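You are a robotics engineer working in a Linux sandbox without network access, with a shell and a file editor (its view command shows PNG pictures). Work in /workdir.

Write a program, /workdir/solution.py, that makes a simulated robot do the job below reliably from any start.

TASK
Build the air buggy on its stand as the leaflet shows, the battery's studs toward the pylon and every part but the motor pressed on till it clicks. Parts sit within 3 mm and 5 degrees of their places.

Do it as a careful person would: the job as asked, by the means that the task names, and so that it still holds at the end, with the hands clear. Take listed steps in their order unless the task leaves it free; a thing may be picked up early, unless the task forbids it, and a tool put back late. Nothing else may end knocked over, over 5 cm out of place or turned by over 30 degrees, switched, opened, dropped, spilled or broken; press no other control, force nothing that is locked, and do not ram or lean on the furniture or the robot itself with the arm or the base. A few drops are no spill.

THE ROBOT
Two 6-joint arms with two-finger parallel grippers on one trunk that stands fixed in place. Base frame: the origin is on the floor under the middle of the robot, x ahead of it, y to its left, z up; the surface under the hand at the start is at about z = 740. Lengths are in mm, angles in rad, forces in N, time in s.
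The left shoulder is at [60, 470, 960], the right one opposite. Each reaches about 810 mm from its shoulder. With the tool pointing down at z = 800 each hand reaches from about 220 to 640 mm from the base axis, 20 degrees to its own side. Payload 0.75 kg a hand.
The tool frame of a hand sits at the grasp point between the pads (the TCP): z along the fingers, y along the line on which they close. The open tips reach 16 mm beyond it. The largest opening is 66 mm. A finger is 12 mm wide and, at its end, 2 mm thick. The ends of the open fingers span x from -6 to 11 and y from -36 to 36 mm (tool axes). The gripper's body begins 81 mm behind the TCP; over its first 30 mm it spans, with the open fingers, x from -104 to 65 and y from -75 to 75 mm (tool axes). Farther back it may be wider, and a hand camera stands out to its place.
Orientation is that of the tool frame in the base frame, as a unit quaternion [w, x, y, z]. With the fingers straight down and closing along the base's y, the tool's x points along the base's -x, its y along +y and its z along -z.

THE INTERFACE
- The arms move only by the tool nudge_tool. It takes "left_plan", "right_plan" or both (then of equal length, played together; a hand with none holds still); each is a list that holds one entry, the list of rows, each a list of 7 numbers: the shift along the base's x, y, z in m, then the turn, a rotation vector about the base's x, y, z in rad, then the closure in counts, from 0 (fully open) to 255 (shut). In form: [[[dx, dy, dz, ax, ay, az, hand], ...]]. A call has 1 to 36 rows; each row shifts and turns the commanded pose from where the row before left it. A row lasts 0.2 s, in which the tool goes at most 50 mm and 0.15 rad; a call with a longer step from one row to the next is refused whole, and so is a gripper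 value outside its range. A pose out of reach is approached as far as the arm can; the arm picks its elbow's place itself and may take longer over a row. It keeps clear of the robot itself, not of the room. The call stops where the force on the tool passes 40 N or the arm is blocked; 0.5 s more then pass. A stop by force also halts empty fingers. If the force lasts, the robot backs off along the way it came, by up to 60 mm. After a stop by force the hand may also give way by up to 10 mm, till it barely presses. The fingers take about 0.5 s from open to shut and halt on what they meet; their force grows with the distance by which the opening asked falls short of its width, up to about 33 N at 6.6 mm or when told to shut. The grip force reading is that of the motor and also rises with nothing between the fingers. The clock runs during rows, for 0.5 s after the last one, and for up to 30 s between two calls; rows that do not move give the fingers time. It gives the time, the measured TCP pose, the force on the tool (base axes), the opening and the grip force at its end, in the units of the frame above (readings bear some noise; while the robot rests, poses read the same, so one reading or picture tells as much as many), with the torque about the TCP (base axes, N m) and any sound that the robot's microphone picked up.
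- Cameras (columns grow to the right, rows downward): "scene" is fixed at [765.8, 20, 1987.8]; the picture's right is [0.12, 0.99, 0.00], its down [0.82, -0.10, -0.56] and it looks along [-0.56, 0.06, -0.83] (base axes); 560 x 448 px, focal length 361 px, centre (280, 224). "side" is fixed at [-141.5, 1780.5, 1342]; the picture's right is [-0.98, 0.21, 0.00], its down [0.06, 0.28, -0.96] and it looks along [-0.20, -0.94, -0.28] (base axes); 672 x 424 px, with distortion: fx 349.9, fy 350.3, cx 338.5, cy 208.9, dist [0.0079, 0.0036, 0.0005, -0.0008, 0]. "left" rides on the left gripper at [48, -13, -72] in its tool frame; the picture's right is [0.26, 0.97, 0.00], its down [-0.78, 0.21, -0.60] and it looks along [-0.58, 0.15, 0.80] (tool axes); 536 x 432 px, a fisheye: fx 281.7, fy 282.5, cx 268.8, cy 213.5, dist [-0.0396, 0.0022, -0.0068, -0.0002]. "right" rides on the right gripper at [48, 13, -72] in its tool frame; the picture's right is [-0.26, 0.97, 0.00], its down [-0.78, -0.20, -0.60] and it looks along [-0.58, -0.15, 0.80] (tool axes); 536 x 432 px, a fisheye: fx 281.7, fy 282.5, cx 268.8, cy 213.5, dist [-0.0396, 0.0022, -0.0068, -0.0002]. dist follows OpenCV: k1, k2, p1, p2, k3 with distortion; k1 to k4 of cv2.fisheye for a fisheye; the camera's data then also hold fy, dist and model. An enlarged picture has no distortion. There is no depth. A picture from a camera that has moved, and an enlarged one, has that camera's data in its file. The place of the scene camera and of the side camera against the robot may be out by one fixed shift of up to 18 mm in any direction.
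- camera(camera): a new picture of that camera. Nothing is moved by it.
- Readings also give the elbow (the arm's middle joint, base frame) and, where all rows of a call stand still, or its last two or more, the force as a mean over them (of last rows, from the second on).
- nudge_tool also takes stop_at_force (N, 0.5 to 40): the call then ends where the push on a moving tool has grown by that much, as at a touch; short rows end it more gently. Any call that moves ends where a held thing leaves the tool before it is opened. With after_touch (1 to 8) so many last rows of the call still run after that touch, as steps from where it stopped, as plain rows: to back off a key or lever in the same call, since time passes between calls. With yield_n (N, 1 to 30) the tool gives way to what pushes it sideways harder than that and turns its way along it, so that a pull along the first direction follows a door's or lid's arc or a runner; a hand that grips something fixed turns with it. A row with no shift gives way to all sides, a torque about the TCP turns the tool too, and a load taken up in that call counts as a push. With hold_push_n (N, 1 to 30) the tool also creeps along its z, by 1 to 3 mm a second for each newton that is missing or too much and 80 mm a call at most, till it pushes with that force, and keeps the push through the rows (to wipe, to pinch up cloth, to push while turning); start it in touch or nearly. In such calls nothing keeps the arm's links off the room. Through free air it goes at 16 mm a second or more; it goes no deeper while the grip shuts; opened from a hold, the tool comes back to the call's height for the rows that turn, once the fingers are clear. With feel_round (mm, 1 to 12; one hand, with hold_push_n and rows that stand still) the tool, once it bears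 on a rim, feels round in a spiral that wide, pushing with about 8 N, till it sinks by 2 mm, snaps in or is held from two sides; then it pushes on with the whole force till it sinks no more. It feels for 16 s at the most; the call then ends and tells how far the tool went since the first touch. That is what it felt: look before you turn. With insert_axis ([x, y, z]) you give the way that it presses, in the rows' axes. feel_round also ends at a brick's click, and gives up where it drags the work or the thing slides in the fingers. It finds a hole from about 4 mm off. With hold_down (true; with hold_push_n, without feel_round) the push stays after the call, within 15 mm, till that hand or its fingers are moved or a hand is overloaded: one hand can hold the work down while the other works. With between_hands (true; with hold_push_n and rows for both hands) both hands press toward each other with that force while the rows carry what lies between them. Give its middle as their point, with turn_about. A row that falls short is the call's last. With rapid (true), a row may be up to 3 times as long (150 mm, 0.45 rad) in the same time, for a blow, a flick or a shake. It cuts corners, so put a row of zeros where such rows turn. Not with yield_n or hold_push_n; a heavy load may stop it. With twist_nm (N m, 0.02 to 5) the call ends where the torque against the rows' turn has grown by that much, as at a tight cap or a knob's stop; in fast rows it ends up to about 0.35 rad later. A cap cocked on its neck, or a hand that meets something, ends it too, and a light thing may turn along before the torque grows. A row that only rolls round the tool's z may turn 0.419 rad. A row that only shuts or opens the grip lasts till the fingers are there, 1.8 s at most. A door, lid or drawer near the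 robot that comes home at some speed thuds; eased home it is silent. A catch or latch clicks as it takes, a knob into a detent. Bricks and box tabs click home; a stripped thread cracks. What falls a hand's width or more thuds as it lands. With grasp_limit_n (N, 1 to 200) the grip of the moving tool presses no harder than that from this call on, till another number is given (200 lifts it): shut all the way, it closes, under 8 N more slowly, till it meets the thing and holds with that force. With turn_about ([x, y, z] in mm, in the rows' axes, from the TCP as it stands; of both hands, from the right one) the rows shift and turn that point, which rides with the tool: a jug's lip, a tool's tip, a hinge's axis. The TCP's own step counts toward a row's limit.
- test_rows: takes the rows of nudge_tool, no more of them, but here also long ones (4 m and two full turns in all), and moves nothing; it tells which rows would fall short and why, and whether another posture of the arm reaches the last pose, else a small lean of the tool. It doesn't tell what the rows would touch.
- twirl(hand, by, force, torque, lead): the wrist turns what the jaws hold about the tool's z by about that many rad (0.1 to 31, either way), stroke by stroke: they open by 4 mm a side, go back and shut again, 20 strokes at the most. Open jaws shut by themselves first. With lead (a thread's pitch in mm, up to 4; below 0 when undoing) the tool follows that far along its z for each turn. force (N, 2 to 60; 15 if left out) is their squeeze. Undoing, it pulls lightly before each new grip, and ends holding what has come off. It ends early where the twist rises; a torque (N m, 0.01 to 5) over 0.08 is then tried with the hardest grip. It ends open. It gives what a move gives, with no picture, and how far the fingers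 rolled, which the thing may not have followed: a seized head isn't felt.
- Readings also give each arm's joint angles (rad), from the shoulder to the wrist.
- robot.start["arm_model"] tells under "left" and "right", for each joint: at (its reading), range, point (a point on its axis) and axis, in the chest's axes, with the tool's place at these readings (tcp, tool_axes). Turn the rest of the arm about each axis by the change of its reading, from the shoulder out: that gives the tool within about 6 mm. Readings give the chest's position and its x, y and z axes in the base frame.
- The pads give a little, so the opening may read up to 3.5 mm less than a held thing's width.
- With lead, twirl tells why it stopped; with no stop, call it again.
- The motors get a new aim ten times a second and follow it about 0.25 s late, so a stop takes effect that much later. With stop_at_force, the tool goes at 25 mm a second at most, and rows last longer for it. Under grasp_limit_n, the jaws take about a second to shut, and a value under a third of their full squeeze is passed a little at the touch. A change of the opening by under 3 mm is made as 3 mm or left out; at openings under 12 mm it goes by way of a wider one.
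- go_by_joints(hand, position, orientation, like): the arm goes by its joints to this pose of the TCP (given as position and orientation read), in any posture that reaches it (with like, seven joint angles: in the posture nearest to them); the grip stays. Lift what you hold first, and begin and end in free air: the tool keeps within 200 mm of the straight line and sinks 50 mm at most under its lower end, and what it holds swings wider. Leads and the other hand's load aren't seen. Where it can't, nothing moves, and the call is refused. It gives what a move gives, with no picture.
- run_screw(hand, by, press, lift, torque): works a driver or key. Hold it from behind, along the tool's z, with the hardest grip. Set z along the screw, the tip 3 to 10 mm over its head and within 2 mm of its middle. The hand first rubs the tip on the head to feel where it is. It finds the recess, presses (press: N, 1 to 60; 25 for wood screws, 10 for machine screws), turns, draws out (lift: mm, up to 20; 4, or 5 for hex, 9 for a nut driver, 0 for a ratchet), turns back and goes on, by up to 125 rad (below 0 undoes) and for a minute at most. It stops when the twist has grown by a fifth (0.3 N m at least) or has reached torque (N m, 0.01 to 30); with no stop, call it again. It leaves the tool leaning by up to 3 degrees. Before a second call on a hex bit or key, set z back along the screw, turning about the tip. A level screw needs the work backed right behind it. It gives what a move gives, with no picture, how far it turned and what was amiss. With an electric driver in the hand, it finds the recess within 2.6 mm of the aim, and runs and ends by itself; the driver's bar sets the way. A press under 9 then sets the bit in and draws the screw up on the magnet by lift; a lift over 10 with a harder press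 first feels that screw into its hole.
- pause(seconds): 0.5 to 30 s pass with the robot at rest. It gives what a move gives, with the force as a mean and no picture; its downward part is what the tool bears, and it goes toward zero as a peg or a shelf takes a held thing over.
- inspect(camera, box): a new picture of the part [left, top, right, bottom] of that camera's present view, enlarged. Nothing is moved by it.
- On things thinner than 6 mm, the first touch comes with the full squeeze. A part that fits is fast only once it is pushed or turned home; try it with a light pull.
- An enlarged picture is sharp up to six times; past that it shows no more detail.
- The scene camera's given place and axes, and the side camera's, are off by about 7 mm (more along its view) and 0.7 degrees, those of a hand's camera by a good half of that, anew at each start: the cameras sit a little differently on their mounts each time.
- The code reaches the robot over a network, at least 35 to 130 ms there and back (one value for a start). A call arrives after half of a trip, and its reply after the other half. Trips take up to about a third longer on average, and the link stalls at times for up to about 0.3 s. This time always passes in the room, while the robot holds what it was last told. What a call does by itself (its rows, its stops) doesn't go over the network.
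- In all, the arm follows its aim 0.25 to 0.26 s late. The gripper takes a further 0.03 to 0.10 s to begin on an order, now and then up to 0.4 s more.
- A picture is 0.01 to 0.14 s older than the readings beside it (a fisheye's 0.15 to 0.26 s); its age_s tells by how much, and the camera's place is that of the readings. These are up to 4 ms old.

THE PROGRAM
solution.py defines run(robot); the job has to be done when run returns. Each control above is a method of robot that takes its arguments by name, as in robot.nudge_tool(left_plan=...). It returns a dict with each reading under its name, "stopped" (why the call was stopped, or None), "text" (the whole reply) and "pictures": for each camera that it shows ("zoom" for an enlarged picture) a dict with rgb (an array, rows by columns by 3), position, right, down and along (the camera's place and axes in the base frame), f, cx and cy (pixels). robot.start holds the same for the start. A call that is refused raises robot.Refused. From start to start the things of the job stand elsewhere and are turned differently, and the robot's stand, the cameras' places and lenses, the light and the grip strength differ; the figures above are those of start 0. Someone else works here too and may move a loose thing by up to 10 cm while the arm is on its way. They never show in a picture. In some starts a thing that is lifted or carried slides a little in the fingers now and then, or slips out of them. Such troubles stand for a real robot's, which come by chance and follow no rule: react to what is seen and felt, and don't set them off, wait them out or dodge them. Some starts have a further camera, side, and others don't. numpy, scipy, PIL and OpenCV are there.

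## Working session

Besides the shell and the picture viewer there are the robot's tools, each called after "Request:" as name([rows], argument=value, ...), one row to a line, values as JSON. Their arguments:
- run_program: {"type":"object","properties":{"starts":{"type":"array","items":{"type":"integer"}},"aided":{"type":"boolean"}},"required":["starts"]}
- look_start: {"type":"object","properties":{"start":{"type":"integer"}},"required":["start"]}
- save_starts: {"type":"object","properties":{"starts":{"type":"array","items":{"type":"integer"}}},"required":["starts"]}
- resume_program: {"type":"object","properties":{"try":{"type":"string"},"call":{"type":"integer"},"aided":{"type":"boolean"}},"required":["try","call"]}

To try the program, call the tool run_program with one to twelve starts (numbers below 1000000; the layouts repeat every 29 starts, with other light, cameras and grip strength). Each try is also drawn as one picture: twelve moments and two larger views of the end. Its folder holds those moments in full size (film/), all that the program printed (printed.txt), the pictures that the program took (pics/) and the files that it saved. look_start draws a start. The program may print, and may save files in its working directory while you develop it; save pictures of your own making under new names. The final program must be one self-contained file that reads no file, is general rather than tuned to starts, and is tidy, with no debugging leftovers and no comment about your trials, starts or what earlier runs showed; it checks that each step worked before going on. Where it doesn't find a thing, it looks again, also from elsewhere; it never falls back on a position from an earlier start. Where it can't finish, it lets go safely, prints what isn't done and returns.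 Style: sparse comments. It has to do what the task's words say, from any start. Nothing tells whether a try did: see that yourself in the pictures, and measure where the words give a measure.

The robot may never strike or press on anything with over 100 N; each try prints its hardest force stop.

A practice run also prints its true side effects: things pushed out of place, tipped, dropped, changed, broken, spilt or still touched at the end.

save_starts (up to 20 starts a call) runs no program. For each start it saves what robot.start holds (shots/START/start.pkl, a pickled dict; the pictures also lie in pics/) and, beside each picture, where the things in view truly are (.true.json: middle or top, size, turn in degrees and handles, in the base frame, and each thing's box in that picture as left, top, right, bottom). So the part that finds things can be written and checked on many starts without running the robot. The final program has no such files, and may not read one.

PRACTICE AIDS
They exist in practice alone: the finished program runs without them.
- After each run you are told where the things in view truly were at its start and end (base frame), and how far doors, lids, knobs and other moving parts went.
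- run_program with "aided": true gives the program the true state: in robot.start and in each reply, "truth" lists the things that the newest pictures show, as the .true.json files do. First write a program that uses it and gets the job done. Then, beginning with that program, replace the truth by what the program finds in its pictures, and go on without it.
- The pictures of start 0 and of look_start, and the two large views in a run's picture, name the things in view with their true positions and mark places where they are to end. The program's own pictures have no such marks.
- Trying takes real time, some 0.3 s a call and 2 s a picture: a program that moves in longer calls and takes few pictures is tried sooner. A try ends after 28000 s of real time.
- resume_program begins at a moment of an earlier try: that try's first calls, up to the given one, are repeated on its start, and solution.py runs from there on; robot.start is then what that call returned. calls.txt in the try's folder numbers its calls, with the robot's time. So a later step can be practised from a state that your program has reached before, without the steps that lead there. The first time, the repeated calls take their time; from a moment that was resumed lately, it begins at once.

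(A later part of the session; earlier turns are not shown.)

```bash
cd /workdir/dev && cat g_scene.py z_debug.py build.py lib.py offline.py look.py
```

```text
# ---------------------------------------------------------------- knowing where things are

COLOURS = {  # hue in degrees, saturation and value: from, to
    'green': (75, 135, 0.2, 1, 0.2, 1), 'wood': (15, 55, 0.15, 0.7, 0.3, 1), 'black': (-60, 300, 0, 1, 0, 0.3),
    'purple': (250, 300, 0.25, 1, 0.2, 1), 'teal': (135, 180, 0.3, 1, 0.25, 1), 'red': (-20, 14, 0.45, 1, 0.25, 1),
    'white': (-60, 300, 0, 0.22, 0.6, 1), 'blue': (200, 240, 0.3, 1, 0.2, 1), 'yellow': (42, 66, 0.45, 1, 0.4, 1),
    'orange': (14, 42, 0.6, 1, 0.45, 1)}
GROUND = Shape([block(600, 600, (MAT - 50, MAT), True)])


def tinted(picture, colour):
    hue, saturation, value = cv2.split(cv2.cvtColor(picture.smooth / 255, cv2.COLOR_RGB2HSV))
    limits = COLOURS[colour]
    hue = (hue + 60) % 360 - 60
    return np.all([(c >= a) & (c <= b) for c, a, b in zip((hue, saturation, value), limits[::2], limits[1::2])], 0).astype(np.uint8)


def blobs(picture, colour, height, screens):
    """Where the patches of the colour on the mat lie, taken at the given height; the largest first."""
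    mat, green = np.zeros(picture.limit[::-1], np.uint8), cv2.findNonZero(cv2.erode(tinted(picture, 'green'), np.ones((7, 7))))
    if green is None:
        return []
    cv2.fillConvexPoly(mat, cv2.convexHull(green), 1)
    eye = picture.camera[:3, 3]
    for shape, at in screens:
        for solid in shape.solids:
            points = carry(inverse(picture.camera) @ at, solid.points)
            if points[:, 2].min() > 2:
                outline = cv2.convexHull(picture.project(points).clip(-2e4, 2e4).astype(np.int32))
                cv2.fillConvexPoly(mat, outline, 0)
                cv2.polylines(mat, [outline], True, 0, 9)
    mask = cv2.morphologyEx(tinted(picture, colour) & mat, cv2.MORPH_CLOSE, np.ones((7, 7)))
    _, _, stats, centres = cv2.connectedComponentsWithStats(cv2.morphologyEx(mask, cv2.MORPH_OPEN, np.ones((2, 2))))
    found = []
    for (left, top, wide, high, area) in sorted(stats[1:].tolist(), key=lambda s: -s[4]):
        ray = picture.camera[:3, :3] @ picture.ray(np.array([left + wide / 2, top + high / 2]))
        distance = (height - eye[2]) / min(ray[2], -1e-3)
        if ray[2] < -0.4 and area * (distance / picture.f) ** 2 > (120 if colour in ('black', 'white') else 20):
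            found.append(eye + distance * ray)
    return found


def hole_first(picture, at):
    """The wheel's pose, turned round if need be so that its hole lies where the model has it."""
    face = np.sign((inverse(at) @ picture.camera)[0, 3])
    hub = np.vstack([ring(r, face * 6.5, axis=0, sides=16) for r in (0.7, 1.4, 2, 2.6)])
    pixels = picture.project(carry(inverse(picture.camera) @ at, hub)).astype(np.float32)
    dark, light = np.percentile(cv2.remap(picture.smooth[..., 0], pixels[None], None, cv2.INTER_LINEAR), (8, 92))
    note('hub', face, dark, light, dark / light, unit((inverse(at) @ picture.camera)[:3, 3])[0])  #dev
    return at if (dark < 0.72 * light) == (face < 0) else at @ spin(Z * np.pi)


class Part:
    def __init__(self, kind, at):
        self.kind, self.at = kind, at

    def body(self):
        return self.kind.shape, self.at

    def points(self):
        return carry(self.at, self.kind.shape.points)


class Bench:
    """The arms, and what is known of the buggy and of the parts round it."""

    def __init__(self, robot):
        self.arms = [Arm(robot, name) for name in ('left', 'right')]
        self.chassis = self.stand = None
        self.buggy, self.mounted, self.loose, self.holders = CHASSIS.shape, [], [], []
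        self.held = {arm: None for arm in self.arms}
        self.floor = 765

    def other(self, arm):
        return self.arms[arm is self.arms[0]]

    def things(self, but=None):
        buggy = [] if self.chassis is None else [(self.buggy, self.chassis)]
        return buggy + self.holders + [part.body() for part in self.loose if part is not but]

    def obstacles(self, but=None):
        room = [(GROUND, pose([450, 0, self.floor - MAT]))] if self.stand is None else [(GROUND, self.stand), (BACKDROP, self.stand)]
        return room + self.things(but)

    def load(self, arm):
        return [self.held[arm].body()] if self.held[arm] else []

    def hands(self):
        return [(shape, arm.tool @ at) for arm in self.arms for shape, at in [(arm.fingers(False), pose()), *self.load(arm)]]

    def travel(self, arm, goal):
        other = self.other(arm)
        arm.follow(route(arm, goal, self.load(arm), self.obstacles(), balls(other, other.tool, other.width)))

    def park(self, arm):
        if size(gap(arm.tool, arm.home)[:3]) > 40:
            self.travel(arm, arm.home)

    def viewpoints(self, arm, target, distance):
        """Tool poses from which the camera sees the target past the fingers, and their costs."""
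        sight = ATTITUDES[:, :3, :3] @ unit(np.array([-0.3, -0.08 * SIDE[arm.name], 0.95]))
        tools = raised(ATTITUDES, target - distance * sight - ATTITUDES[:, :3, :3] @ arm.mount[:3, 3])
        steep = ((sight[:, 2] + 0.9).clip(0) / 0.12) ** 2
        return tools, np.where(sight[:, 2] < -0.55, strain(arm, tools) + steep, np.inf)

    def view(self, target, distance, arm=None, bias=None):
        """Brings a hand camera to bear on the target and returns that arm."""
        options = []
        for a in [arm] if arm else self.arms:
            tools, cost = self.viewpoints(a, target, distance)
            q = np.nan_to_num(a.joints(tools))
            cost = cost + (bias(q) if bias else 0.15 * size(q - a.q) ** 2)
            options += [(cost[k], a, tools[k]) for k in np.argsort(cost)[:60] if np.isfinite(cost[k])]
        for _, a, tool in sorted(options, key=lambda o: o[0]):
            if clearance([(hand(OPEN), tool)], self.obstacles(), 30) >= 30:
                self.park(self.other(a))
                a.grip(OPEN)
                self.travel(a, tool)
                a.send([a.aim] * 2)
                return a
        return None

    # ------------------------------------------------------------ the chassis and the calibration

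    def find_chassis(self):
        for target in ((450, -20), (450, 110), (450, -150), (540, -20), (350, -20), (450, 240), (450, -280)):
            arm = self.view(np.r_[target, self.floor], 340)
            wide = arm and arm.photograph([np.r_[target, self.floor]], 230)
            for spot in blobs(wide, 'wood', self.floor - MAT, self.hands())[:3] if wide else ():
                picture = arm.photograph([spot], 125)
                if picture:
                    guesses = raised(turns(Z, 60), spot)
                    score, at, _ = Fit(picture, CHASSIS.shape, self.hands()).best(guesses, spread((14, 14, 14), 3), 3, 8)
                    if score > 0.45:
                        return at
        raise Trouble('the chassis is not to be seen')

    def calibrate(self):
        """Finds the joints' offsets and the cameras' mounts from pictures of the chassis and of the fingers."""
        self.chassis = self.find_chassis()
        self.chassis = pose(self.chassis[:3, 3], turn(Z * np.arctan2(self.chassis[1, 0], self.chassis[0, 0])))
        given, sights = [arm.mount for arm in self.arms], []
        for arm in self.arms:
            visited = []
            for k in range(16):
                if len(visited) == 9:
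                    break
                def novelty(q):
                    return sum(5 * np.exp(-size((q - v) * [2, 2, 2, 1.5, 1.5, 0.6]) ** 2 / 1.5) for v in visited) + 0 * q[:, 0]
                target = carry(self.chassis, [0, (-40, 40, 0)[k % 3], 0])
                if not any(self.view(target, d, arm, novelty) for d in (205 + 15 * (k % 4), 290, 350)):
                    continue
                points = carry(self.chassis, CHASSIS.shape.points)
                picture = arm.photograph(points, 20 if len(visited) < 4 else 6)
                doubt = spread(14, 3) if len(visited) < 4 else spread(4, 1.5)
                score, at, covariance = Fit(picture, CHASSIS.shape, self.hands()).best(self.chassis, doubt, 14)
                if score > 0.5:
                    visited.append(arm.q)
                    axes = np.kron(np.eye(2), arm.camera[:3, :3])
                    sights.append((arm, arm.q, inverse(arm.camera) @ at, axes.T @ covariance @ axes + spread(0.15, 0.1)))
                    if len(visited) in (6, 8):
                        sights += self.sight_fingers(arm)
                    self.adjust(sights, given)
            if len(visited) < 6:
                raise Trouble(f'the {arm.name} camera cannot be calibrated')
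        self.stand = self.chassis
        self.floor = self.stand[2, 3] + MAT

    def sight_fingers(self, arm):
        arm.grip(30)
        picture = arm.photograph(carry(arm.tool, corners(5, 17, (0, 16))), 6)
        score, at, covariance = Fit(picture, hand(arm.width, False)).best(arm.tool, spread(0.7, 0.8), 10)
        axes = np.kron(np.eye(2), arm.camera[:3, :3])
        return [(arm, None, inverse(arm.camera) @ at, axes.T @ covariance @ axes + spread(0.2, 0.2))] if score > 0.3 else []

    def adjust(self, sights, given):
        own = np.r_[np.array([1.5, 1, 1, 2.5, 2, 2.5]) * DEG, [0.7] * 3, [4] * 3, [0.7 * DEG] * 3]
        belief = 1 / np.r_[own, own, 100, 100, 30, 0.002, 0.002, 1] ** 2
        for _ in range(4):
            state = [np.r_[a.offsets, a.base - a.shoulder, gap(pose(), inverse(m) @ a.mount)] for a, m in zip(self.arms, given)]
            state = np.r_[state[0], state[1], 0, 0, 0, np.cross(Z, self.chassis[:3, 2])[:2], 0]
            firm, pull = np.diag(belief), -belief * state
            for arm, q, seen, covariance in sights:
                slope, k = np.zeros((6, 36)), 15 * self.arms.index(arm)
                tool = pose() if q is None else arm.pose_at(q)
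                camera = tool @ arm.mount
                at = camera @ seen
                slope[:, k + 9:k + 15] = lever(camera, at[:3, 3])
                if q is not None:
                    slope[:, k:k + 6] = jacobian(arm.base, q + arm.offsets, (arm.mount @ seen)[:3, 3])
                    slope[:3, k + 6:k + 9], slope[:, 30:] = np.eye(3), -np.eye(6)
                axes, miss = np.kron(np.eye(2), camera[:3, :3]), gap(at, pose() if q is None else self.chassis)
                weight = np.linalg.inv(axes @ covariance @ axes.T)
                weight /= 1 + miss @ weight @ miss / 40 * (_ > 1)
                firm, pull = firm + slope.T @ weight @ slope, pull + slope.T @ weight @ miss
            step = np.linalg.solve(firm, pull)
            self.chassis = shifted(self.chassis, step[30:])
            for arm, part in zip(self.arms, (step[:15], step[15:30])):
                arm.offsets, arm.base, arm.mount = arm.offsets + part[:6], arm.base + part[6:9], arm.mount @ shifted(pose(), part[9:])

    # ------------------------------------------------------------ loose parts

    def identify(self, arm, spot, kinds, fallen):
        """The kind and pose that explain the thing at the spot best."""
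        picture = arm.photograph([spot], max(k.shape.radius for k in kinds) + 12)
        found = []
        for kind in kinds if picture else ():
            for stored, lying in ((True, [kind.stored]), (False, rests(kind) if fallen else ())):
                guesses = [raised(yaw @ rest, np.r_[0, 0, self.floor]) for rest in lying for yaw in YAWS]
                if guesses:
                    eye = picture.camera[:3, 3]
                    middles = np.array([carry(g, kind.shape.middle) for g in guesses])
                    guesses = raised(guesses, eye + (spot - eye) * (middles[:, 2:] - eye[2]) / (spot[2] - eye[2]) - middles)
                    fit = Fit(picture, kind.shape, self.things() + self.hands(), [kind.holder] if stored and kind.holder else [])
                    score, at, _ = fit.best(guesses, spread((6, 6, 1.5), (1.5, 1.5, 6)), 1, 6)
                    found.append((score, kind, hole_first(picture, at) if kind is WHEEL else at, stored))
        return max(found, key=lambda f: f[0], default=(0, None, None, False))

    def missing(self):
        kinds = list(LEAFLET)
        for part in [*self.mounted, *self.loose, *filter(None, self.held.values())]:
            kinds.remove(part.kind)
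        return kinds

    def survey(self, targets, fallen):
        """Looks at the targets in turn until no part is missing."""
        for target in targets:
            if not self.missing():
                return
            arm = self.view(target, 270)
            wide = arm and arm.photograph([target], 135)
            for colour in dict.fromkeys(k.colour for k in self.missing()) if wide else ():
                for spot in blobs(wide, colour, self.floor + 15, self.things() + self.hands())[:6]:
                    kinds = [k for k in dict.fromkeys(self.missing()) if k.colour == colour]
                    if kinds and all(size(spot - carry(p.at, p.kind.shape.middle)) > 20 for p in self.loose):
                        score, kind, at, stored = self.identify(arm, spot, kinds, fallen)
                        if score > 0.55:
                            self.loose.append(Part(kind, at))
                            if stored and kind.holder:
                                self.holders.append((kind.holder, at))
                            note('found', kind.name, score, at[:3, 3], turn_of(at[:3, :3]) / DEG)  #dev


import sys as _sys, time as _time, pickle as _pickle
_T0 = _time.time(); _LOG = open('log.txt', 'w'); _N = [0, 0]; _TR = open('trace.pkl', 'wb')
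np.set_printoptions(precision=2, suppress=True, linewidth=200)
def note(*a):
    print(f'[{_C[0]} p{_N[0]} {_time.time() - _T0:.0f}s]', *[f'{x:.2f}' if isinstance(x, float) else x for x in a], file=_LOG, flush=True)
def trace(arm, reply):
    _N[1] += 1
    if hasattr(arm, 'aim'): _pickle.dump((_C[0], arm.name, _sys._getframe(3).f_code.co_name, arm.aim, arm.q, arm.sag.copy(), arm.force, arm.width), _TR); _TR.flush()
    t = reply['text']
    if reply['stopped'] or any(w in t for w in ('sound', 'click', 'thud', 'short', 'slid', 'slip', 'hear')):
        note('TEXT', ' | '.join(l for l in t.split('\n') if not l.startswith(('left_', 'right_', 'chest', 'time_s', 'truth', 'left joints', 'right joints')))[:400])
def shown(fit, at, score):
    im = cv2.resize(np.ascontiguousarray(fit.picture.rgb), None, fx=1.25, fy=1.25, interpolation=cv2.INTER_CUBIC)
    _, px, n, l = fit.trace(at, fit.samples(at))
    for p in px: cv2.circle(im, tuple(int(v) for v in ((p + .5) * 1.25 - .5) * 16), 10, (255, 0, 255), -1, cv2.LINE_AA, 4)
    im = np.ascontiguousarray(im[::-1, ::-1, ::-1]); cv2.putText(im, f'p{_N[0]} c{_C[0]} {score:.2f}', (4, 16), 0, .55, (0, 0, 255), 2)
    cv2.imwrite(f'f{_N[0]:03d}.jpg', im, [1, 85]); _N[0] += 1

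_C = [0]
class Counted:
    def __init__(self, robot): self._r = robot
    def __getattr__(self, name):
        v = getattr(self._r, name)
        if name in ('start', 'Refused'): return v
        def call(**k):
            _C[0] += 1
            return v(**k)
        return call
_KINDS = {k.name: k for k in LEAFLET}
def _pack(v):
    if isinstance(v, Part): return ('P', {k: _pack(x) for k, x in v.__dict__.items()})
    if isinstance(v, Kind): return ('K', v.name)
    if isinstance(v, Shape): return ('H', next(k.name for k in LEAFLET if k.holder is v))
    if isinstance(v, list): return ('L', [_pack(x) for x in v])
    if isinstance(v, tuple): return ('T', [_pack(x) for x in v])
    return ('V', v)
def _unpack(v):
    t, x = v
    if t == 'P':
        p = Part(None, None); p.__dict__.update({k: _unpack(y) for k, y in x.items()}); return p
    return _KINDS[x] if t == 'K' else _KINDS[x].holder if t == 'H' else [_unpack(y) for y in x] if t == 'L' else tuple(_unpack(y) for y in x) if t == 'T' else x
def checkpoint(b, name=''):
    state = dict(calls=_C[0], arms=[{k: (dict(v, rgb=np.zeros(v['rgb'].shape[:2] + (0,))) if k == 'lens' else v) for k, v in a.__dict__.items() if k != 'robot'} for a in b.arms],
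                 held=[_pack(b.held[a]) for a in b.arms], rest={k: _pack(v) for k, v in b.__dict__.items() if k not in ('arms', 'held', 'buggy', 'robot')})
    _pickle.dump(state, open(f'ck{_C[0]}.pkl', 'wb')); note('CHECKPOINT', _C[0], name)
def restore(robot, cls):
    import base64
    state = _pickle.loads(base64.b64decode(_STATE))
    b = cls.__new__(cls); b.arms = [Arm.__new__(Arm) for _ in range(2)]
    for a, d in zip(b.arms, state['arms']): a.__dict__.update(d); a.robot = robot
    b.held = {a: _unpack(h) for a, h in zip(b.arms, state['held'])}
    b.__dict__.update({k: _unpack(v) for k, v in state['rest'].items()})
    b.buggy = joined([(CHASSIS.shape, pose())] + [p.body() for p in b.mounted]); _C[0] = state['calls']
    return b
_STATE = None
import glob,sys,os,re,base64
# build.py [final] [extra.py ...] [RUN:CALL to resume from a checkpoint]
os.chdir(os.path.dirname(os.path.abspath(__file__)))
s=''.join(open(f).read() for f in sorted(glob.glob('[a-y]_*.py')))
if 'final' in sys.argv: s=''.join(l for l in s.splitlines(True) if not l.rstrip().endswith('#dev'))
else:
    s+=open('z_debug.py').read()
    for f in sys.argv[1:]:
        if ':' in f:
            r,c=f.split(':'); s+='\n_STATE = %r\n'%base64.b64encode(open(glob.glob(f'../runs/{r}*/ck{c}.pkl')[0],'rb').read())
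        else: s+='\n'+open(f).read()
compile(s,'solution.py','exec'); open('../solution.py','w').write(s); print(len(s.splitlines()),'lines')
import os; os.environ["OMP_NUM_THREADS"]=os.environ["OPENBLAS_NUM_THREADS"]="1"
import glob,pickle,os
_d=os.path.dirname(os.path.abspath(__file__))
for _f in sorted(glob.glob(_d+'/[a-y]_*.py')): exec(compile(open(_f).read(),_f,'exec'))
from PIL import Image,ImageDraw
def campose(p): return pose(p['position'],np.array([p['right'],p['down'],p['along']]).T)
def overlay(pic,items,scale=1,rot=180,text='',crop=None):
    im=cv2.resize(np.ascontiguousarray(pic.rgb),None,fx=scale,fy=scale,interpolation=cv2.INTER_CUBIC)
    allp=[]
    for fit,at,col in items:
        pts,px,n,l=fit.trace(pic,at,fit.samples(at)); allp.append(px)
        for p,nn,ll in zip(px,n,l):
            t=np.array([-nn[1],nn[0]])*min(ll,6)*0.3
            a=((p+0.5-t)*scale-0.5)*16; b=((p+0.5+t)*scale-0.5)*16
            cv2.line(im,tuple(int(v) for v in a),tuple(int(v) for v in b),col,1,cv2.LINE_AA,4)
    im=Image.fromarray(im)
    if crop:
        px=np.vstack(allp)*scale; c=(px.min(0)+px.max(0))/2; w=(px.max(0)-px.min(0)).max()/2+12*scale
        im=im.crop((int(c[0]-w),int(c[1]-w),int(c[0]+w),int(c[1]+w))).resize((crop,crop),Image.LANCZOS)
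    im=im.rotate(rot); ImageDraw.Draw(im).text((3,3),text,fill=(255,0,255)); return im
def sheet(ims,cols,out='/workdir/pics/a.png'):
    w=max(i.width for i in ims);h=max(i.height for i in ims)
    M=Image.new('RGB',(w*cols,h*((len(ims)+cols-1)//cols)))
    for k,i in enumerate(ims): M.paste(i,((k%cols)*w,(k//cols)*h))
    M.save(out)
np.set_printoptions(precision=2,suppress=True,linewidth=170)
# offline planning test: python offline.py dx dy
import sys,os,glob,base64,time,pickle
os.chdir('/tmp')
src=''.join(open(f).read() for f in sorted(glob.glob('/workdir/dev/[a-y]_*.py')))+open('/workdir/dev/z_debug.py').read()
exec(compile(src,'sol','exec'))
def note(*a): print('   ',*a)
def load(ck,dx=0,dy=0):
    global _STATE
    _STATE=base64.b64encode(open(glob.glob(f'/workdir/runs/{ck.split(":")[0]}*/ck{ck.split(":")[1]}.pkl')[0],'rb').read())
    b=restore(None,Builder); d=np.array([dx,dy,0.])
    b.chassis=raised(b.chassis,d); b.stand=raised(b.stand,d); b.holders=[(s,raised(a,d)) for s,a in b.holders]
    for p in b.loose: p.at=raised(p.at,d)
    return b
if __name__=='__main__':
  for dx,dy in eval(sys.argv[1]):
    b=load('014:133',dx,dy); print('layout',dx,dy)
    for kind in LEAFLET:
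        t=time.time(); out=[]
        note=lambda *a: out.append(a)
        try: part,arm,tool,width,place,seated=b.plan(kind)
        except Trouble as e: print(kind.name,e); part=next(p for p in b.loose if p.kind is kind); seated=False
        ch=[o for o in out if o[0]=='chain']
        print(' ',kind.name,round(out[-1][2],1) if out and out[-1][0]=='plan' else None,[(m[0],int(m[1]),float(m[2]),m[3].astype(int).tolist()) for m in ch[-1][1]] if ch else None,ch and ch[-1][2],f'{time.time()-t:.1f}s')
        last=ch[-1][1][-1][3] if ch else b.chassis[:3,3]
        seat=min(b.seats(kind),key=lambda s:size((b.chassis@s)[:3,3]-last))
        b.loose.remove(part); part.at=seat; b.mounted.append(part); b.buggy=joined([(CHASSIS.shape, pose())] + [p.body() for p in b.mounted])
        if kind.top: t=time.time(); b.pressing(part); print('     ',out[-1],f'{time.time()-t:.1f}s')
exec(open('/workdir/dev/offline.py').read().split("if __name__")[0])
import json
from PIL import Image
def shown(*a): pass
def zooms(run):
    d=glob.glob(f'/workdir/runs/{run}*')[0]
    calls=[int(l.split()[0]) for l in open(d+'/calls.txt') if 'inspect' in l]
    return dict(zip(calls[-len(glob.glob(d+'/pics/*_zoom.png')):],sorted(glob.glob(d+'/pics/*_zoom.png'),key=lambda f:int(os.path.basename(f).split('_')[0]))))
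def pic(f,b,arm):
    j=json.load(open(f[:-3]+'json')); j['rgb']=np.array(Image.open(f).convert('RGB'))
    R=Rotation.from_matrix(np.array([j[k] for k in('right','down','along')]).T).as_matrix()
    L=arm.lens; cam_read=pose(j['position'],R)
    return Picture(j),cam_read
def draw(p,items,k=2):
    im=cv2.resize(np.ascontiguousarray(p.rgb),None,fx=k,fy=k,interpolation=cv2.INTER_CUBIC)
    for shape,at,col in items:
        A=inverse(p.camera)@at
        for s in shape.solids:
            for a,b_,*_ in s.edges:
                u=(p.project(carry(A,[a,b_]))+.5)*k-.5
                cv2.line(im,tuple((u[0]*16).astype(int).tolist()),tuple((u[1]*16).astype(int).tolist()),col,1,cv2.LINE_AA,4)
    return im[::-1,::-1]
```

```bash
cd /workdir/dev && cat h_job.py; cd ..; ./lg 018 | tail -80
```

```text
# ---------------------------------------------------------------- handling the parts

TIP = 16 * Z


class Builder(Bench):

    def seats(self, kind):
        taken = [part.at[:3, 3] for part in self.mounted if part.kind is kind]
        return [seat for seat in kind.seats if all(size(seat[:3, 3] - t) > 10 for t in taken)]

    def free_spots(self, spots, radius):
        room = Shape([lathe([(radius, 0), (radius, 30)], sides=12, plain=True)])
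        return [s for s in carry(self.stand, spots) if clearance([(room, pose(s))], self.things(), 15) >= 15]

    def stops(self, kind, lying):
        """Poses on the mat, within both arms' reach, in which a part may be set down."""
        spots = self.free_spots(corners((-115, -90), range(-150, 200, 25), [MAT]), kind.shape.radius)
        spots.sort(key=lambda s: max(size(s - arm.base) for arm in self.arms))
        return [raised(yaw @ rest, spot) for spot in spots[:5:2] for rest in lying for yaw in YAWS[::2]]

    def steadying(self, arm, kind, seat):
        """How the arm can hold the work: by the board, in line with a wheel's push, or else by the cab."""
        if kind is WHEEL:
            line = (inverse(self.stand) @ seat)[1, 3]
            spots = self.free_spots(corners((-125, -95, 100), line + np.arange(-90, 91, 30), [MAT]), 5)
            costs = ((carry(inverse(self.stand), spots)[:, 1] - line) / 45) ** 2
        else:
            spots, costs = [carry(self.chassis, BEACON.seats[0][:3, 3])], [0]
        return Bearing(arm, spots, costs, self.floor, self.obstacles())

    def plan(self, kind):
        holder = next((arm for arm in self.arms if self.held[arm]), None)
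        parts = [self.held[holder]] if holder else [part for part in self.loose if part.kind is kind]
        held = holder and (holder, inverse(parts[0].at), holder.width + 1)
        helpers = {}

        def hindrance(arm, tool, width, start, seat):
            way = 0 if seat is None else seat[:3, :3] @ kind.way
            cost = crowding(tool, width + (7 if seat is None else 3.5), self.obstacles(parts[start]), 0 if holder else 0.8, way)
            if seat is not None and kind.steady and not kind.top and np.isfinite(cost):
                cost += (max(0, abs(np.cross(tool[:3, 3] - arm.base, way)[2]) - 460) / 22) ** 2
                key = arm, round(seat[1, 3])
                if key not in helpers:
                    helpers[key] = self.steadying(self.other(arm), kind, seat)
                cost += helpers[key].beside(balls(arm, tool, width + 8))[0]
            return cost

        starts = [holder.tool @ p.at if holder else p.at for p in parts]
        seats = [self.chassis @ seat for seat in self.seats(kind)]
        upright = [rest for rest in rests(kind) if (kind.twins[:, :3, :3] @ rest[2, :3] @ kind.stored[2, :3]).max() > 0.95]
        best = np.inf, None
        for lying, enough in (([], 11), (upright, 40), (rests(kind)[:3], np.inf)):
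            best = min(best, first_move(self.arms, kind, starts, self.stops(kind, lying), seats, self.floor, hindrance, held), key=lambda o: o[0])
            if best[0] < enough:
                note('plan', kind.name, float(best[0]))  #dev
                return parts[best[1][0]], *best[1][1:]
        raise Trouble(f'no grip takes the {kind.name} to its place')

    def see_loose(self, arm, part, doubt):
        picture = arm.photograph(part.points(), 8)
        score, at, _ = Fit(picture, part.kind.shape, self.things(part) + self.hands()).best(part.at, doubt)
        note('see', part.kind.name, score, gap(part.at, at) / [1, 1, 1, DEG, DEG, DEG])  #dev
        if score < 0.4:
            raise Trouble(f'the {part.kind.name} is not where it was')
        part.at = at

    def see_held(self, arm):
        part, tool = self.held[arm], arm.tool
        picture = arm.photograph(carry(tool, part.points()), 6)
        screens = [(a.fingers(False), a.tool) for a in self.arms] + [(self.buggy, self.chassis)]
        score, at, covariance = Fit(picture, part.kind.shape, screens).best(
            tool @ part.at, spread((1.5, 0.5, 1.5), (1.5, 4, 1.5), tool[:3, :3]), 10)
        note('held', part.kind.name, score, gap(part.at, inverse(tool) @ at) / [1, 1, 1, DEG, DEG, DEG], np.sqrt(np.diag(covariance)) / [1, 1, 1, DEG, DEG, DEG], arm.width)  #dev
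        part.at = inverse(tool) @ at

    def see_buggy(self, arm, near):
        points = carry(self.chassis, self.buggy.at)
        picture = arm.photograph(points[size(points - near) < 85], 3)
        score, at, covariance = Fit(picture, self.buggy, self.hands()).best(self.chassis, spread((1.5, 1.5, 0.7), (0.7, 0.5, 1.2)), 8)
        note('buggy', score, gap(self.stand, at) / [1, 1, 1, DEG, DEG, DEG], np.sqrt(np.diag(covariance)) / [1, 1, 1, DEG, DEG, DEG])  #dev
        self.chassis = at

    def pick(self, part, arm, tool, width):
        grip = inverse(part.at) @ tool
        self.park(self.other(arm))
        arm.grip(width + 24)
        self.travel(arm, raised(tool, 40 * retreat(tool)))
        self.see_loose(arm, part, spread((2.5, 2.5, 1.5), (1.5, 1.5, 3)))
        arm.grip(width + 8)
        tool = part.at @ grip
        arm.slide(raised(tool, 14 * retreat(tool)))
        arm.settle(raised(tool, 14 * retreat(tool)), across=1.2, along=3, way=retreat(tool))
        arm.slide(raised(tool, 1.5 * retreat(tool)), 3)
        arm.settle(tool, across=0.6, along=0.7)
        note('at grip', arm.miss(tool, PAD * Z) / [1, 1, 1, DEG, DEG, DEG])  #dev
        arm.grip(0)
        note('shut', arm.width, width)  #dev
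        self.loose.remove(part)
        part.at, self.held[arm] = inverse(arm.tool) @ part.at, part
        start = arm.tool
        arm.slide(raised(start, 14 * Z), 3)
        note('lifted', arm.miss(raised(start, 14 * Z), PAD * Z), arm.force)  #dev
        arm.slide(raised(start, 26 * Z))
        self.see_held(arm)

    def let_go(self, arm, way=0):
        arm.grip(arm.width + 6.5)
        self.held[arm] = None
        self.withdraw(arm, way)

    def withdraw(self, arm, way=0):
        clear = raised(arm.tool, 12 * retreat(arm.tool, way))
        arm.slide(clear, 4)
        arm.slide(raised(clear, 28 * retreat(clear)))

    def set_down(self, arm, place):
        part = self.held[arm]
        self.travel(arm, raised(place @ inverse(part.at), 14 * Z))
        self.see_held(arm)
        goal = place @ inverse(part.at)
        arm.slide(raised(goal, 2.5 * Z), 3)
        arm.settle(raised(goal, -0.3 * Z), across=2, along=0.5, tries=4)
        note('down', arm.miss(goal, PAD * Z) / [1, 1, 1, DEG, DEG, DEG], arm.force)  #dev
        part.at = raised(place, (arm.tool @ part.at - place)[:3, 3] * [1, 1, 0])
        self.let_go(arm)
        self.loose.append(part)

    def touch(self, arm, tool):
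        """Sets the shut fingertips on what lies under them at the tool pose."""
        if tool is None:
            raise Trouble(f'the {arm.name} hand has no room to bear on the work')
        arm.grip(0)
        self.travel(arm, raised(tool, 6 * Z + 25 * retreat(tool)))
        arm.slide(raised(tool, 6 * Z), 5)
        arm.settle(raised(tool, 3 * Z), TIP, across=1, along=1.5)
        arm.settle(raised(tool, -1 * Z), TIP, across=2, along=1, tries=2)

    def steady(self, arm, tool, force):
        self.touch(arm, tool)
        for share in (0.3, 1):
            arm.bear(-share * force * Z, TIP, tool)
        note('steady', arm.name, np.arccos(-tool[2, 2]) / DEG, arm.miss(tool, TIP) / [1, 1, 1, DEG, DEG, DEG], arm.force)  #dev

    def lift_off(self, arm):
        arm.bear(0 * Z, TIP, arm.tool)
        self.withdraw(arm)

    def pressing(self, part):
        """The arm that presses on a seated part's top, its tool pose, and that of the arm that holds the work."""
        spot = carry(self.chassis @ part.at, part.kind.top * Z)
        arm = self.arms[int(spot[1] < carry(self.chassis, BEACON.seats[0][:3, 3])[1])]
        cost, *tools = Bearing(arm, [spot], [0], self.floor, self.obstacles()).paired(self.steadying(self.other(arm), part.kind, None))
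        note('pressing', arm.name, float(cost), [None if t is None else round(np.arccos(-t[2, 2]) / DEG) for t in tools])  #dev
        return arm, *tools

    def press_home(self, part):
        arm, tool, holding = self.pressing(part)
        helper, clicks = self.other(arm), arm.clicks
        self.park(arm)
        self.steady(helper, holding, part.kind.steady)
        self.touch(arm, tool)
        for force in range(3, 31, 3):
            arm.bear(-force * Z, TIP, tool)
            note('press', force, arm.miss(tool, TIP) / [1, 1, 1, DEG, DEG, DEG], arm.force)  #dev
            if arm.clicks > clicks:
                break
        self.lift_off(arm)
        self.lift_off(helper)

    def mount(self, arm, place):
        part, kind, helper = self.held[arm], self.held[arm].kind, self.other(arm)
        seat, way = inverse(self.chassis) @ place, place[:3, :3] @ kind.way
        helped = kind.steady and not kind.top

        def goal(short):
            return self.chassis @ seat @ pose(-short * kind.way) @ inverse(part.at)

        def nose():
            return carry(part.at, kind.way * (kind.shape.points @ kind.way).max())

        def short():
            return arm.miss(goal(0), nose())[:3] @ way

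        def state():  #dev
            miss = arm.miss(goal(0), nose())  #dev
            return miss[:3] @ way, miss[:3] - (miss[:3] @ way) * way, miss[3:] / DEG, arm.force  #dev

        self.park(helper)
        self.travel(arm, raised(goal(kind.travel + (18 if kind in (CAB, CLAMP) else 9)), 6 * Z * (kind.way[2] == 0)))
        self.see_buggy(arm, place[:3, 3])
        self.see_held(arm)
        arm.slide(goal(kind.travel + 4.5), 3)
        if helped:
            self.steady(helper, self.steadying(helper, kind, place).beside(balls(arm, goal(0), arm.width + 8))[1], kind.steady)
        self.see_buggy(arm, place[:3, 3])
        self.see_held(arm)
        checkpoint(self, 'hover')  #dev
        clicks = arm.clicks
        stalls, lightly = 0, kind is MOTOR or kind.top
        for _ in range(30):
            before, aside = short(), size(np.cross(arm.miss(goal(0), nose())[:3], way))
            if stalls == 4 or before < (1.2 if lightly else kind.travel - 3.5):
                break
            waiting = aside > 0.6 and kind.travel < before < kind.travel + 2
            arm.correct(goal(before - (0.2 if waiting else 1.5)), nose(), way, 1)
            note('in', *state())  #dev
            stalls = stalls + 1 if before - short() < 0.3 and not waiting else 0
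        for force in () if lightly else (4, 7, 10, 13, 16, 18, 20, 22, 25, 28):
            try:
                arm.bear(force * way, carry(part.at, kind.shape.middle), goal(0))
            except Stopped:
                break
            note('bear', force, *state())  #dev
            if arm.clicks > clicks or short() < -10 or short() > 4 and force > 12:
                break
        arm.bear(0 * way, nose(), goal(0))
        self.see_buggy(arm, place[:3, 3])  #dev
        self.see_held(arm)  #dev
        note('seated', arm.clicks - clicks, *state())  #dev
        self.let_go(arm, way)
        if helped:
            self.lift_off(helper)
        part.at = seat
        self.mounted.append(part)
        self.buggy = joined([(CHASSIS.shape, pose())] + [p.body() for p in self.mounted])
        if kind.top:
            self.press_home(part)

    def fit(self, kind):
        for _ in range(8):
            part, arm, tool, width, place, seated = self.plan(kind)
            if not self.held[arm]:
                self.pick(part, arm, tool, width)
            elif seated:
                return self.mount(arm, place)
            else:
                self.set_down(arm, place)
        raise Trouble(f'the {kind.name} does not get to its place')


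def start(robot):
    b = Builder(robot)
    for arm in b.arms:
        arm.jump(arm.home)
    b.calibrate()
    for a in b.arms: note(a.name, a.offsets * 1e3, a.base, a.mount[:3, 3], a.sag * 1e3)
    note(b.chassis[:3, 3], turn_of(b.chassis[:3, :3]) / DEG)
    b.survey([carry(b.stand, [x, y, MAT]) for y, x in ((210, -60), (210, 60), (-200, -60), (-200, 60), (-130, 0), (130, 0))], False)
    note([k.name for k in b.missing()])
    return b


def run(robot):
    robot = Counted(robot)
    b = restore(robot, Builder) if _STATE else start(robot)
    try:
        for kind in LEAFLET[len(b.mounted):]:
            checkpoint(b, kind.name)
            b.fit(kind)
        checkpoint(b, 'end')
    except Trouble as t:
        note('TROUBLE', t)
[241 p0 119s] CHECKPOINT 241 wheel
[241 p0 122s] chain [('left', (42.0), (42), ([397., -34., 789.]))] 612
[241 p0 122s] plan wheel 6.46
[247 p1 130s] see wheel 0.57 [0.09 0.09 -0.62 -0.08 -0.46 -0.09]
[259 p1 134s] at grip [-0.45 0.37 -0.34 0.26 0.38 -0.04]
[260 p1 134s] shut 40.90 42
[261 p1 136s] lifted [-0.07 0.08 1.31 -0. 0. -0.01] [4.4 -3.5 -2.7]
[263 p2 137s] held wheel 0.53 [-0.46 -0.23 -0.44 0.04 -0.21 0.12] [0.09 0.02 0.05 0.79 0.18 0.22] 40.90
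[263 p2 137s] chain [('left', (42.0), (41.9), ([397., -34., 789.]))] 4
[263 p2 137s] plan wheel 5.72
[267 p3 146s] buggy 0.66 [-0.01 -0.12 -0.17 0.03 0.54 -0.79] [0.81 0.16 0.21 0.22 0.28 0.43]
[268 p4 147s] held wheel 0.59 [0.02 0.01 0.09 -0.06 0.14 -0.01] [0.08 0.02 0.04 0.74 0.17 0.2] 40.90
[279 p4 164s] steady right 30.00 [-0.43 -0.55 0.48 0.06 0.04 0.85] [2.5 1.2 21.8]
[280 p5 165s] buggy 0.73 [-0.5 0.13 0.3 -0.14 -0. -0.74] [0.79 0.17 0.18 0.17 0.18 0.44]
[281 p6 167s] held wheel 0.57 [0.03 -0.01 -0.09 -0.02 -0.25 0.03] [0.08 0.02 0.04 0.75 0.18 0.2] 40.90
[281 p6 167s] CHECKPOINT 281 hover
[282 p6 168s] in 13.76 [0.03 0.33 1.61] [-0.13 -0.14 -0.02] [1.2 -3.2 1.2]
[283 p6 169s] in 13.34 [-0.01 -1.66 1.21] [-0.53 -0.04 -0.33] [-1.7 4.9 2.]
[284 p6 170s] in 11.88 [-0.01 -1.89 1.15] [-0.41 -0.02 -0.38] [-2.3 3.3 1.3]
[285 p6 171s] in 11.78 [0. -0.4 0.51] [-0.15 0.01 -0.26] [-2.1 5.4 0.4]
[286 p6 173s] in 11.17 [0. 0.93 -0.85] [0.06 0.11 -0.21] [-2.6 5.7 0.5]
[287 p6 174s] in 11.36 [0.02 1.15 0.25] [0.14 0.16 0.01] [0.2 -3.1 -0.3]
[288 p6 175s] in 11.99 [0.03 0.24 1.59] [-0.28 -0.28 0.26] [-2. 4.1 2.3]
[289 p6 176s] in 11.80 [0.01 -0.39 1.38] [-0.15 -0.24 -0.17] [-0.8 2.7 0.5]
[290 p6 177s] in 11.89 [0.01 -0.93 1.49] [-0.27 -0.25 -0.25] [-1.7 3.6 0.5]
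[291 p6 178s] in 11.12 [-0.01 -0.97 0.04] [-0.19 0.29 -0.46] [-0.9 4.4 1.2]
[292 p6 179s] in 11.38 [0.02 0.48 0.57] [-0.05 0.08 -0.02] [0.3 0.4 -0.1]
[293 p6 180s] in 11.35 [0.02 0.5 0.57] [-0.05 0.08 -0.06] [-0.8 2. 0.4]
[294 p6 181s] in 10.79 [0.01 0.05 0.45] [-0.25 -0.27 0.06] [-2.4 5.6 0.7]
[295 p6 182s] in 10.17 [0.02 0.42 0.69] [0.04 -0.14 -0.02] [0.8 -3.8 1.5]
[296 p6 183s] in 10.08 [0.01 -0.12 0.71] [-0.07 -0.14 -0.02] [-0.6 1.5 0.3]
[297 p6 184s] in 9.87 [0.01 -0.12 0.58] [-0.08 -0.05 -0.] [0.3 0.4 0.2]
[298 p6 185s] in 8.56 [-0. -0.6 0.32] [-0.17 -0.02 -0.05] [-2. 6.6 1.2]
[299 p6 186s] in 7.65 [-0.01 -0.36 0.02] [-0.05 0.02 -0.08] [-2.3 3.5 0.6]
[300 p6 187s] in 6.84 [-0.01 0.55 -1.15] [0.1 0.09 -0.02] [-1.5 6.6 1.4]
[301 p6 188s] in 6.63 [-0. 0.77 -0.87] [0.15 0.08 -0.01] [-3.2 6.5 1.1]
[302 p6 189s] in 5.89 [0.02 0.93 0.36] [0.22 0.03 0.01] [-2.4 6.4 1.6]
[303 p6 190s] bear 4 2.30 [-0. -0.54 0.25] [0.17 -0.28 -0.23] [-3.9 3.2 1.3]
[304 p6 191s] bear 7 0.03 [-0. -0.4 0.19] [0.19 -0.25 0.05] [-6. 0. -0.2]
[305 p6 192s] bear 10 -0.79 [-0.01 -0.34 -0.1] [0.46 -0.44 -0.24] [-9.5 -2. 0.6]
[306 p6 194s] bear 13 -1.15 [0. -0.03 0.11] [0.68 -0.59 -0.35] [-12.3 -1.1 0.4]
[307 p6 195s] bear 16 -2.54 [0.01 1.39 -1.06] [1. -0.59 -0.43] [-15.1 3.8 0.]
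[308 p6 196s] TEXT heard: snap
[308 p6 196s] bear 18 -3.26 [0.02 1.7 -0.69] [1.14 -0.87 -0.85] [-17.8 1.2 -0.5]
[310 p7 200s] buggy 0.69 [-0.87 -0.84 -0.04 -0.19 -0.34 -0.45] [0.93 0.28 0.23 0.27 0.24 0.64]
[311 p8 201s] held wheel 0.57 [-0.01 0.07 -0.07 -0.08 -1.41 0.03] [0.08 0.02 0.04 0.77 0.17 0.2] 40.90
[311 p8 201s] seated 1 -0.97 [0.01 0.56 0.1] [-1.39 -0.05 -1.] [1.7 25.7 6.]
[314 p8 203s] TEXT left hand out of reach, approached as far as the arm can: row 2 (row 2: the arm would meet the robot's body; short by 14.0 mm and 0.017 rad)
[317 p8 206s] CHECKPOINT 317 wheel
[317 p8 208s] chain [('left', (10.0), (42), ([319., -2., 787.])), ('right', (15.0), (42), ([469., -36., 789.]))] 498
[317 p8 208s] plan wheel 7.90
[321 p8 212s] TEXT left hand out of reach, approached as far as the arm can: row 1 (row 1: the arm would meet the robot's body; short by 32.0 mm and 0.035 rad)
[322 p8 212s] TEXT left hand out of reach, approached as far as the arm can: row 1 (row 1: the arm would meet the robot's body; short by 4.0 mm and 0.0 rad)
```

```bash
cd /workdir && ls runs/018_start0 runs/018_start0/film | head -60; tail -25 runs/018_start0/calls.txt | cut -c1-220; cat runs/018_start0/printed.txt | tail -20
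```

```text
runs/018_start0:
calls.txt
ck241.pkl
ck281.pkl
ck317.pkl
f000.jpg
f001.jpg
f002.jpg
f003.jpg
f004.jpg
f005.jpg
f006.jpg
f007.jpg
film
film.png
log.txt
pics
printed.txt
solution.py
trace.pkl

runs/018_start0/film:
00_337s.png
01_355s.png
02_374s.png
03_417s.png
04_444s.png
05_472s.png
06_497s.png
07_525s.png
08_554s.png
09_622s.png
10_655s.png
11_673s.png
298 632.6 s nudge_tool
299 633.5 s nudge_tool
300 634.5 s nudge_tool
301 635.4 s nudge_tool
302 636.4 s nudge_tool
303 637.6 s nudge_tool
304 638.7 s nudge_tool
305 639.9 s nudge_tool
306 640.8 s nudge_tool
307 641.8 s nudge_tool
308 642.8 s nudge_tool
309 645.8 s nudge_tool
310 645.9 s inspect
311 646.2 s inspect
312 647.7 s nudge_tool
313 650.1 s nudge_tool
314 651.0 s nudge_tool
315 652.8 s nudge_tool
316 655.0 s nudge_tool
317 657.1 s nudge_tool
318 668.3 s nudge_tool
319 669.8 s nudge_tool
320 671.6 s nudge_tool
321 672.6 s nudge_tool
322 673.4 s nudge_tool
  File "<frozen runpy>", line 203, in _run_module_as_main
  File "<frozen runpy>", line 88, in _run_code
  File "solution.py", line 1448, in run
    b.fit(kind)
    ~~~~~^^^^^^
  File "solution.py", line 1422, in fit
    self.pick(part, arm, tool, width)
    ~~~~~~~~~^^^^^^^^^^^^^^^^^^^^^^^^
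  File "solution.py", line 1277, in pick
    self.see_loose(arm, part, spread((2.5, 2.5, 1.5), (1.5, 1.5, 3)))
    ~~~~~~~~~~~~~~^^^^^^^^^^^^^^^^^^^^^^^^^^^^^^^^^^^^^^^^^^^^^^^^^^^
  File "solution.py", line 1250, in see_loose
    score, at, _ = Fit(picture, part.kind.shape, self.things(part) + self.hands()).best(part.at, doubt)
                   ~~~^^^^^^^^^^^^^^^^^^^^^^^^^^^^^^^^^^^^^^^^^^^^^^^^^^^^^^^^^^^^
  File "solution.py", line 294, in __init__
    self.screens = [(s, inverse(at) @ picture.camera) for s, at in screens]
                                      ^^^^^^^^^^^^^^
AttributeError: 'NoneType' object has no attribute 'camera'
```

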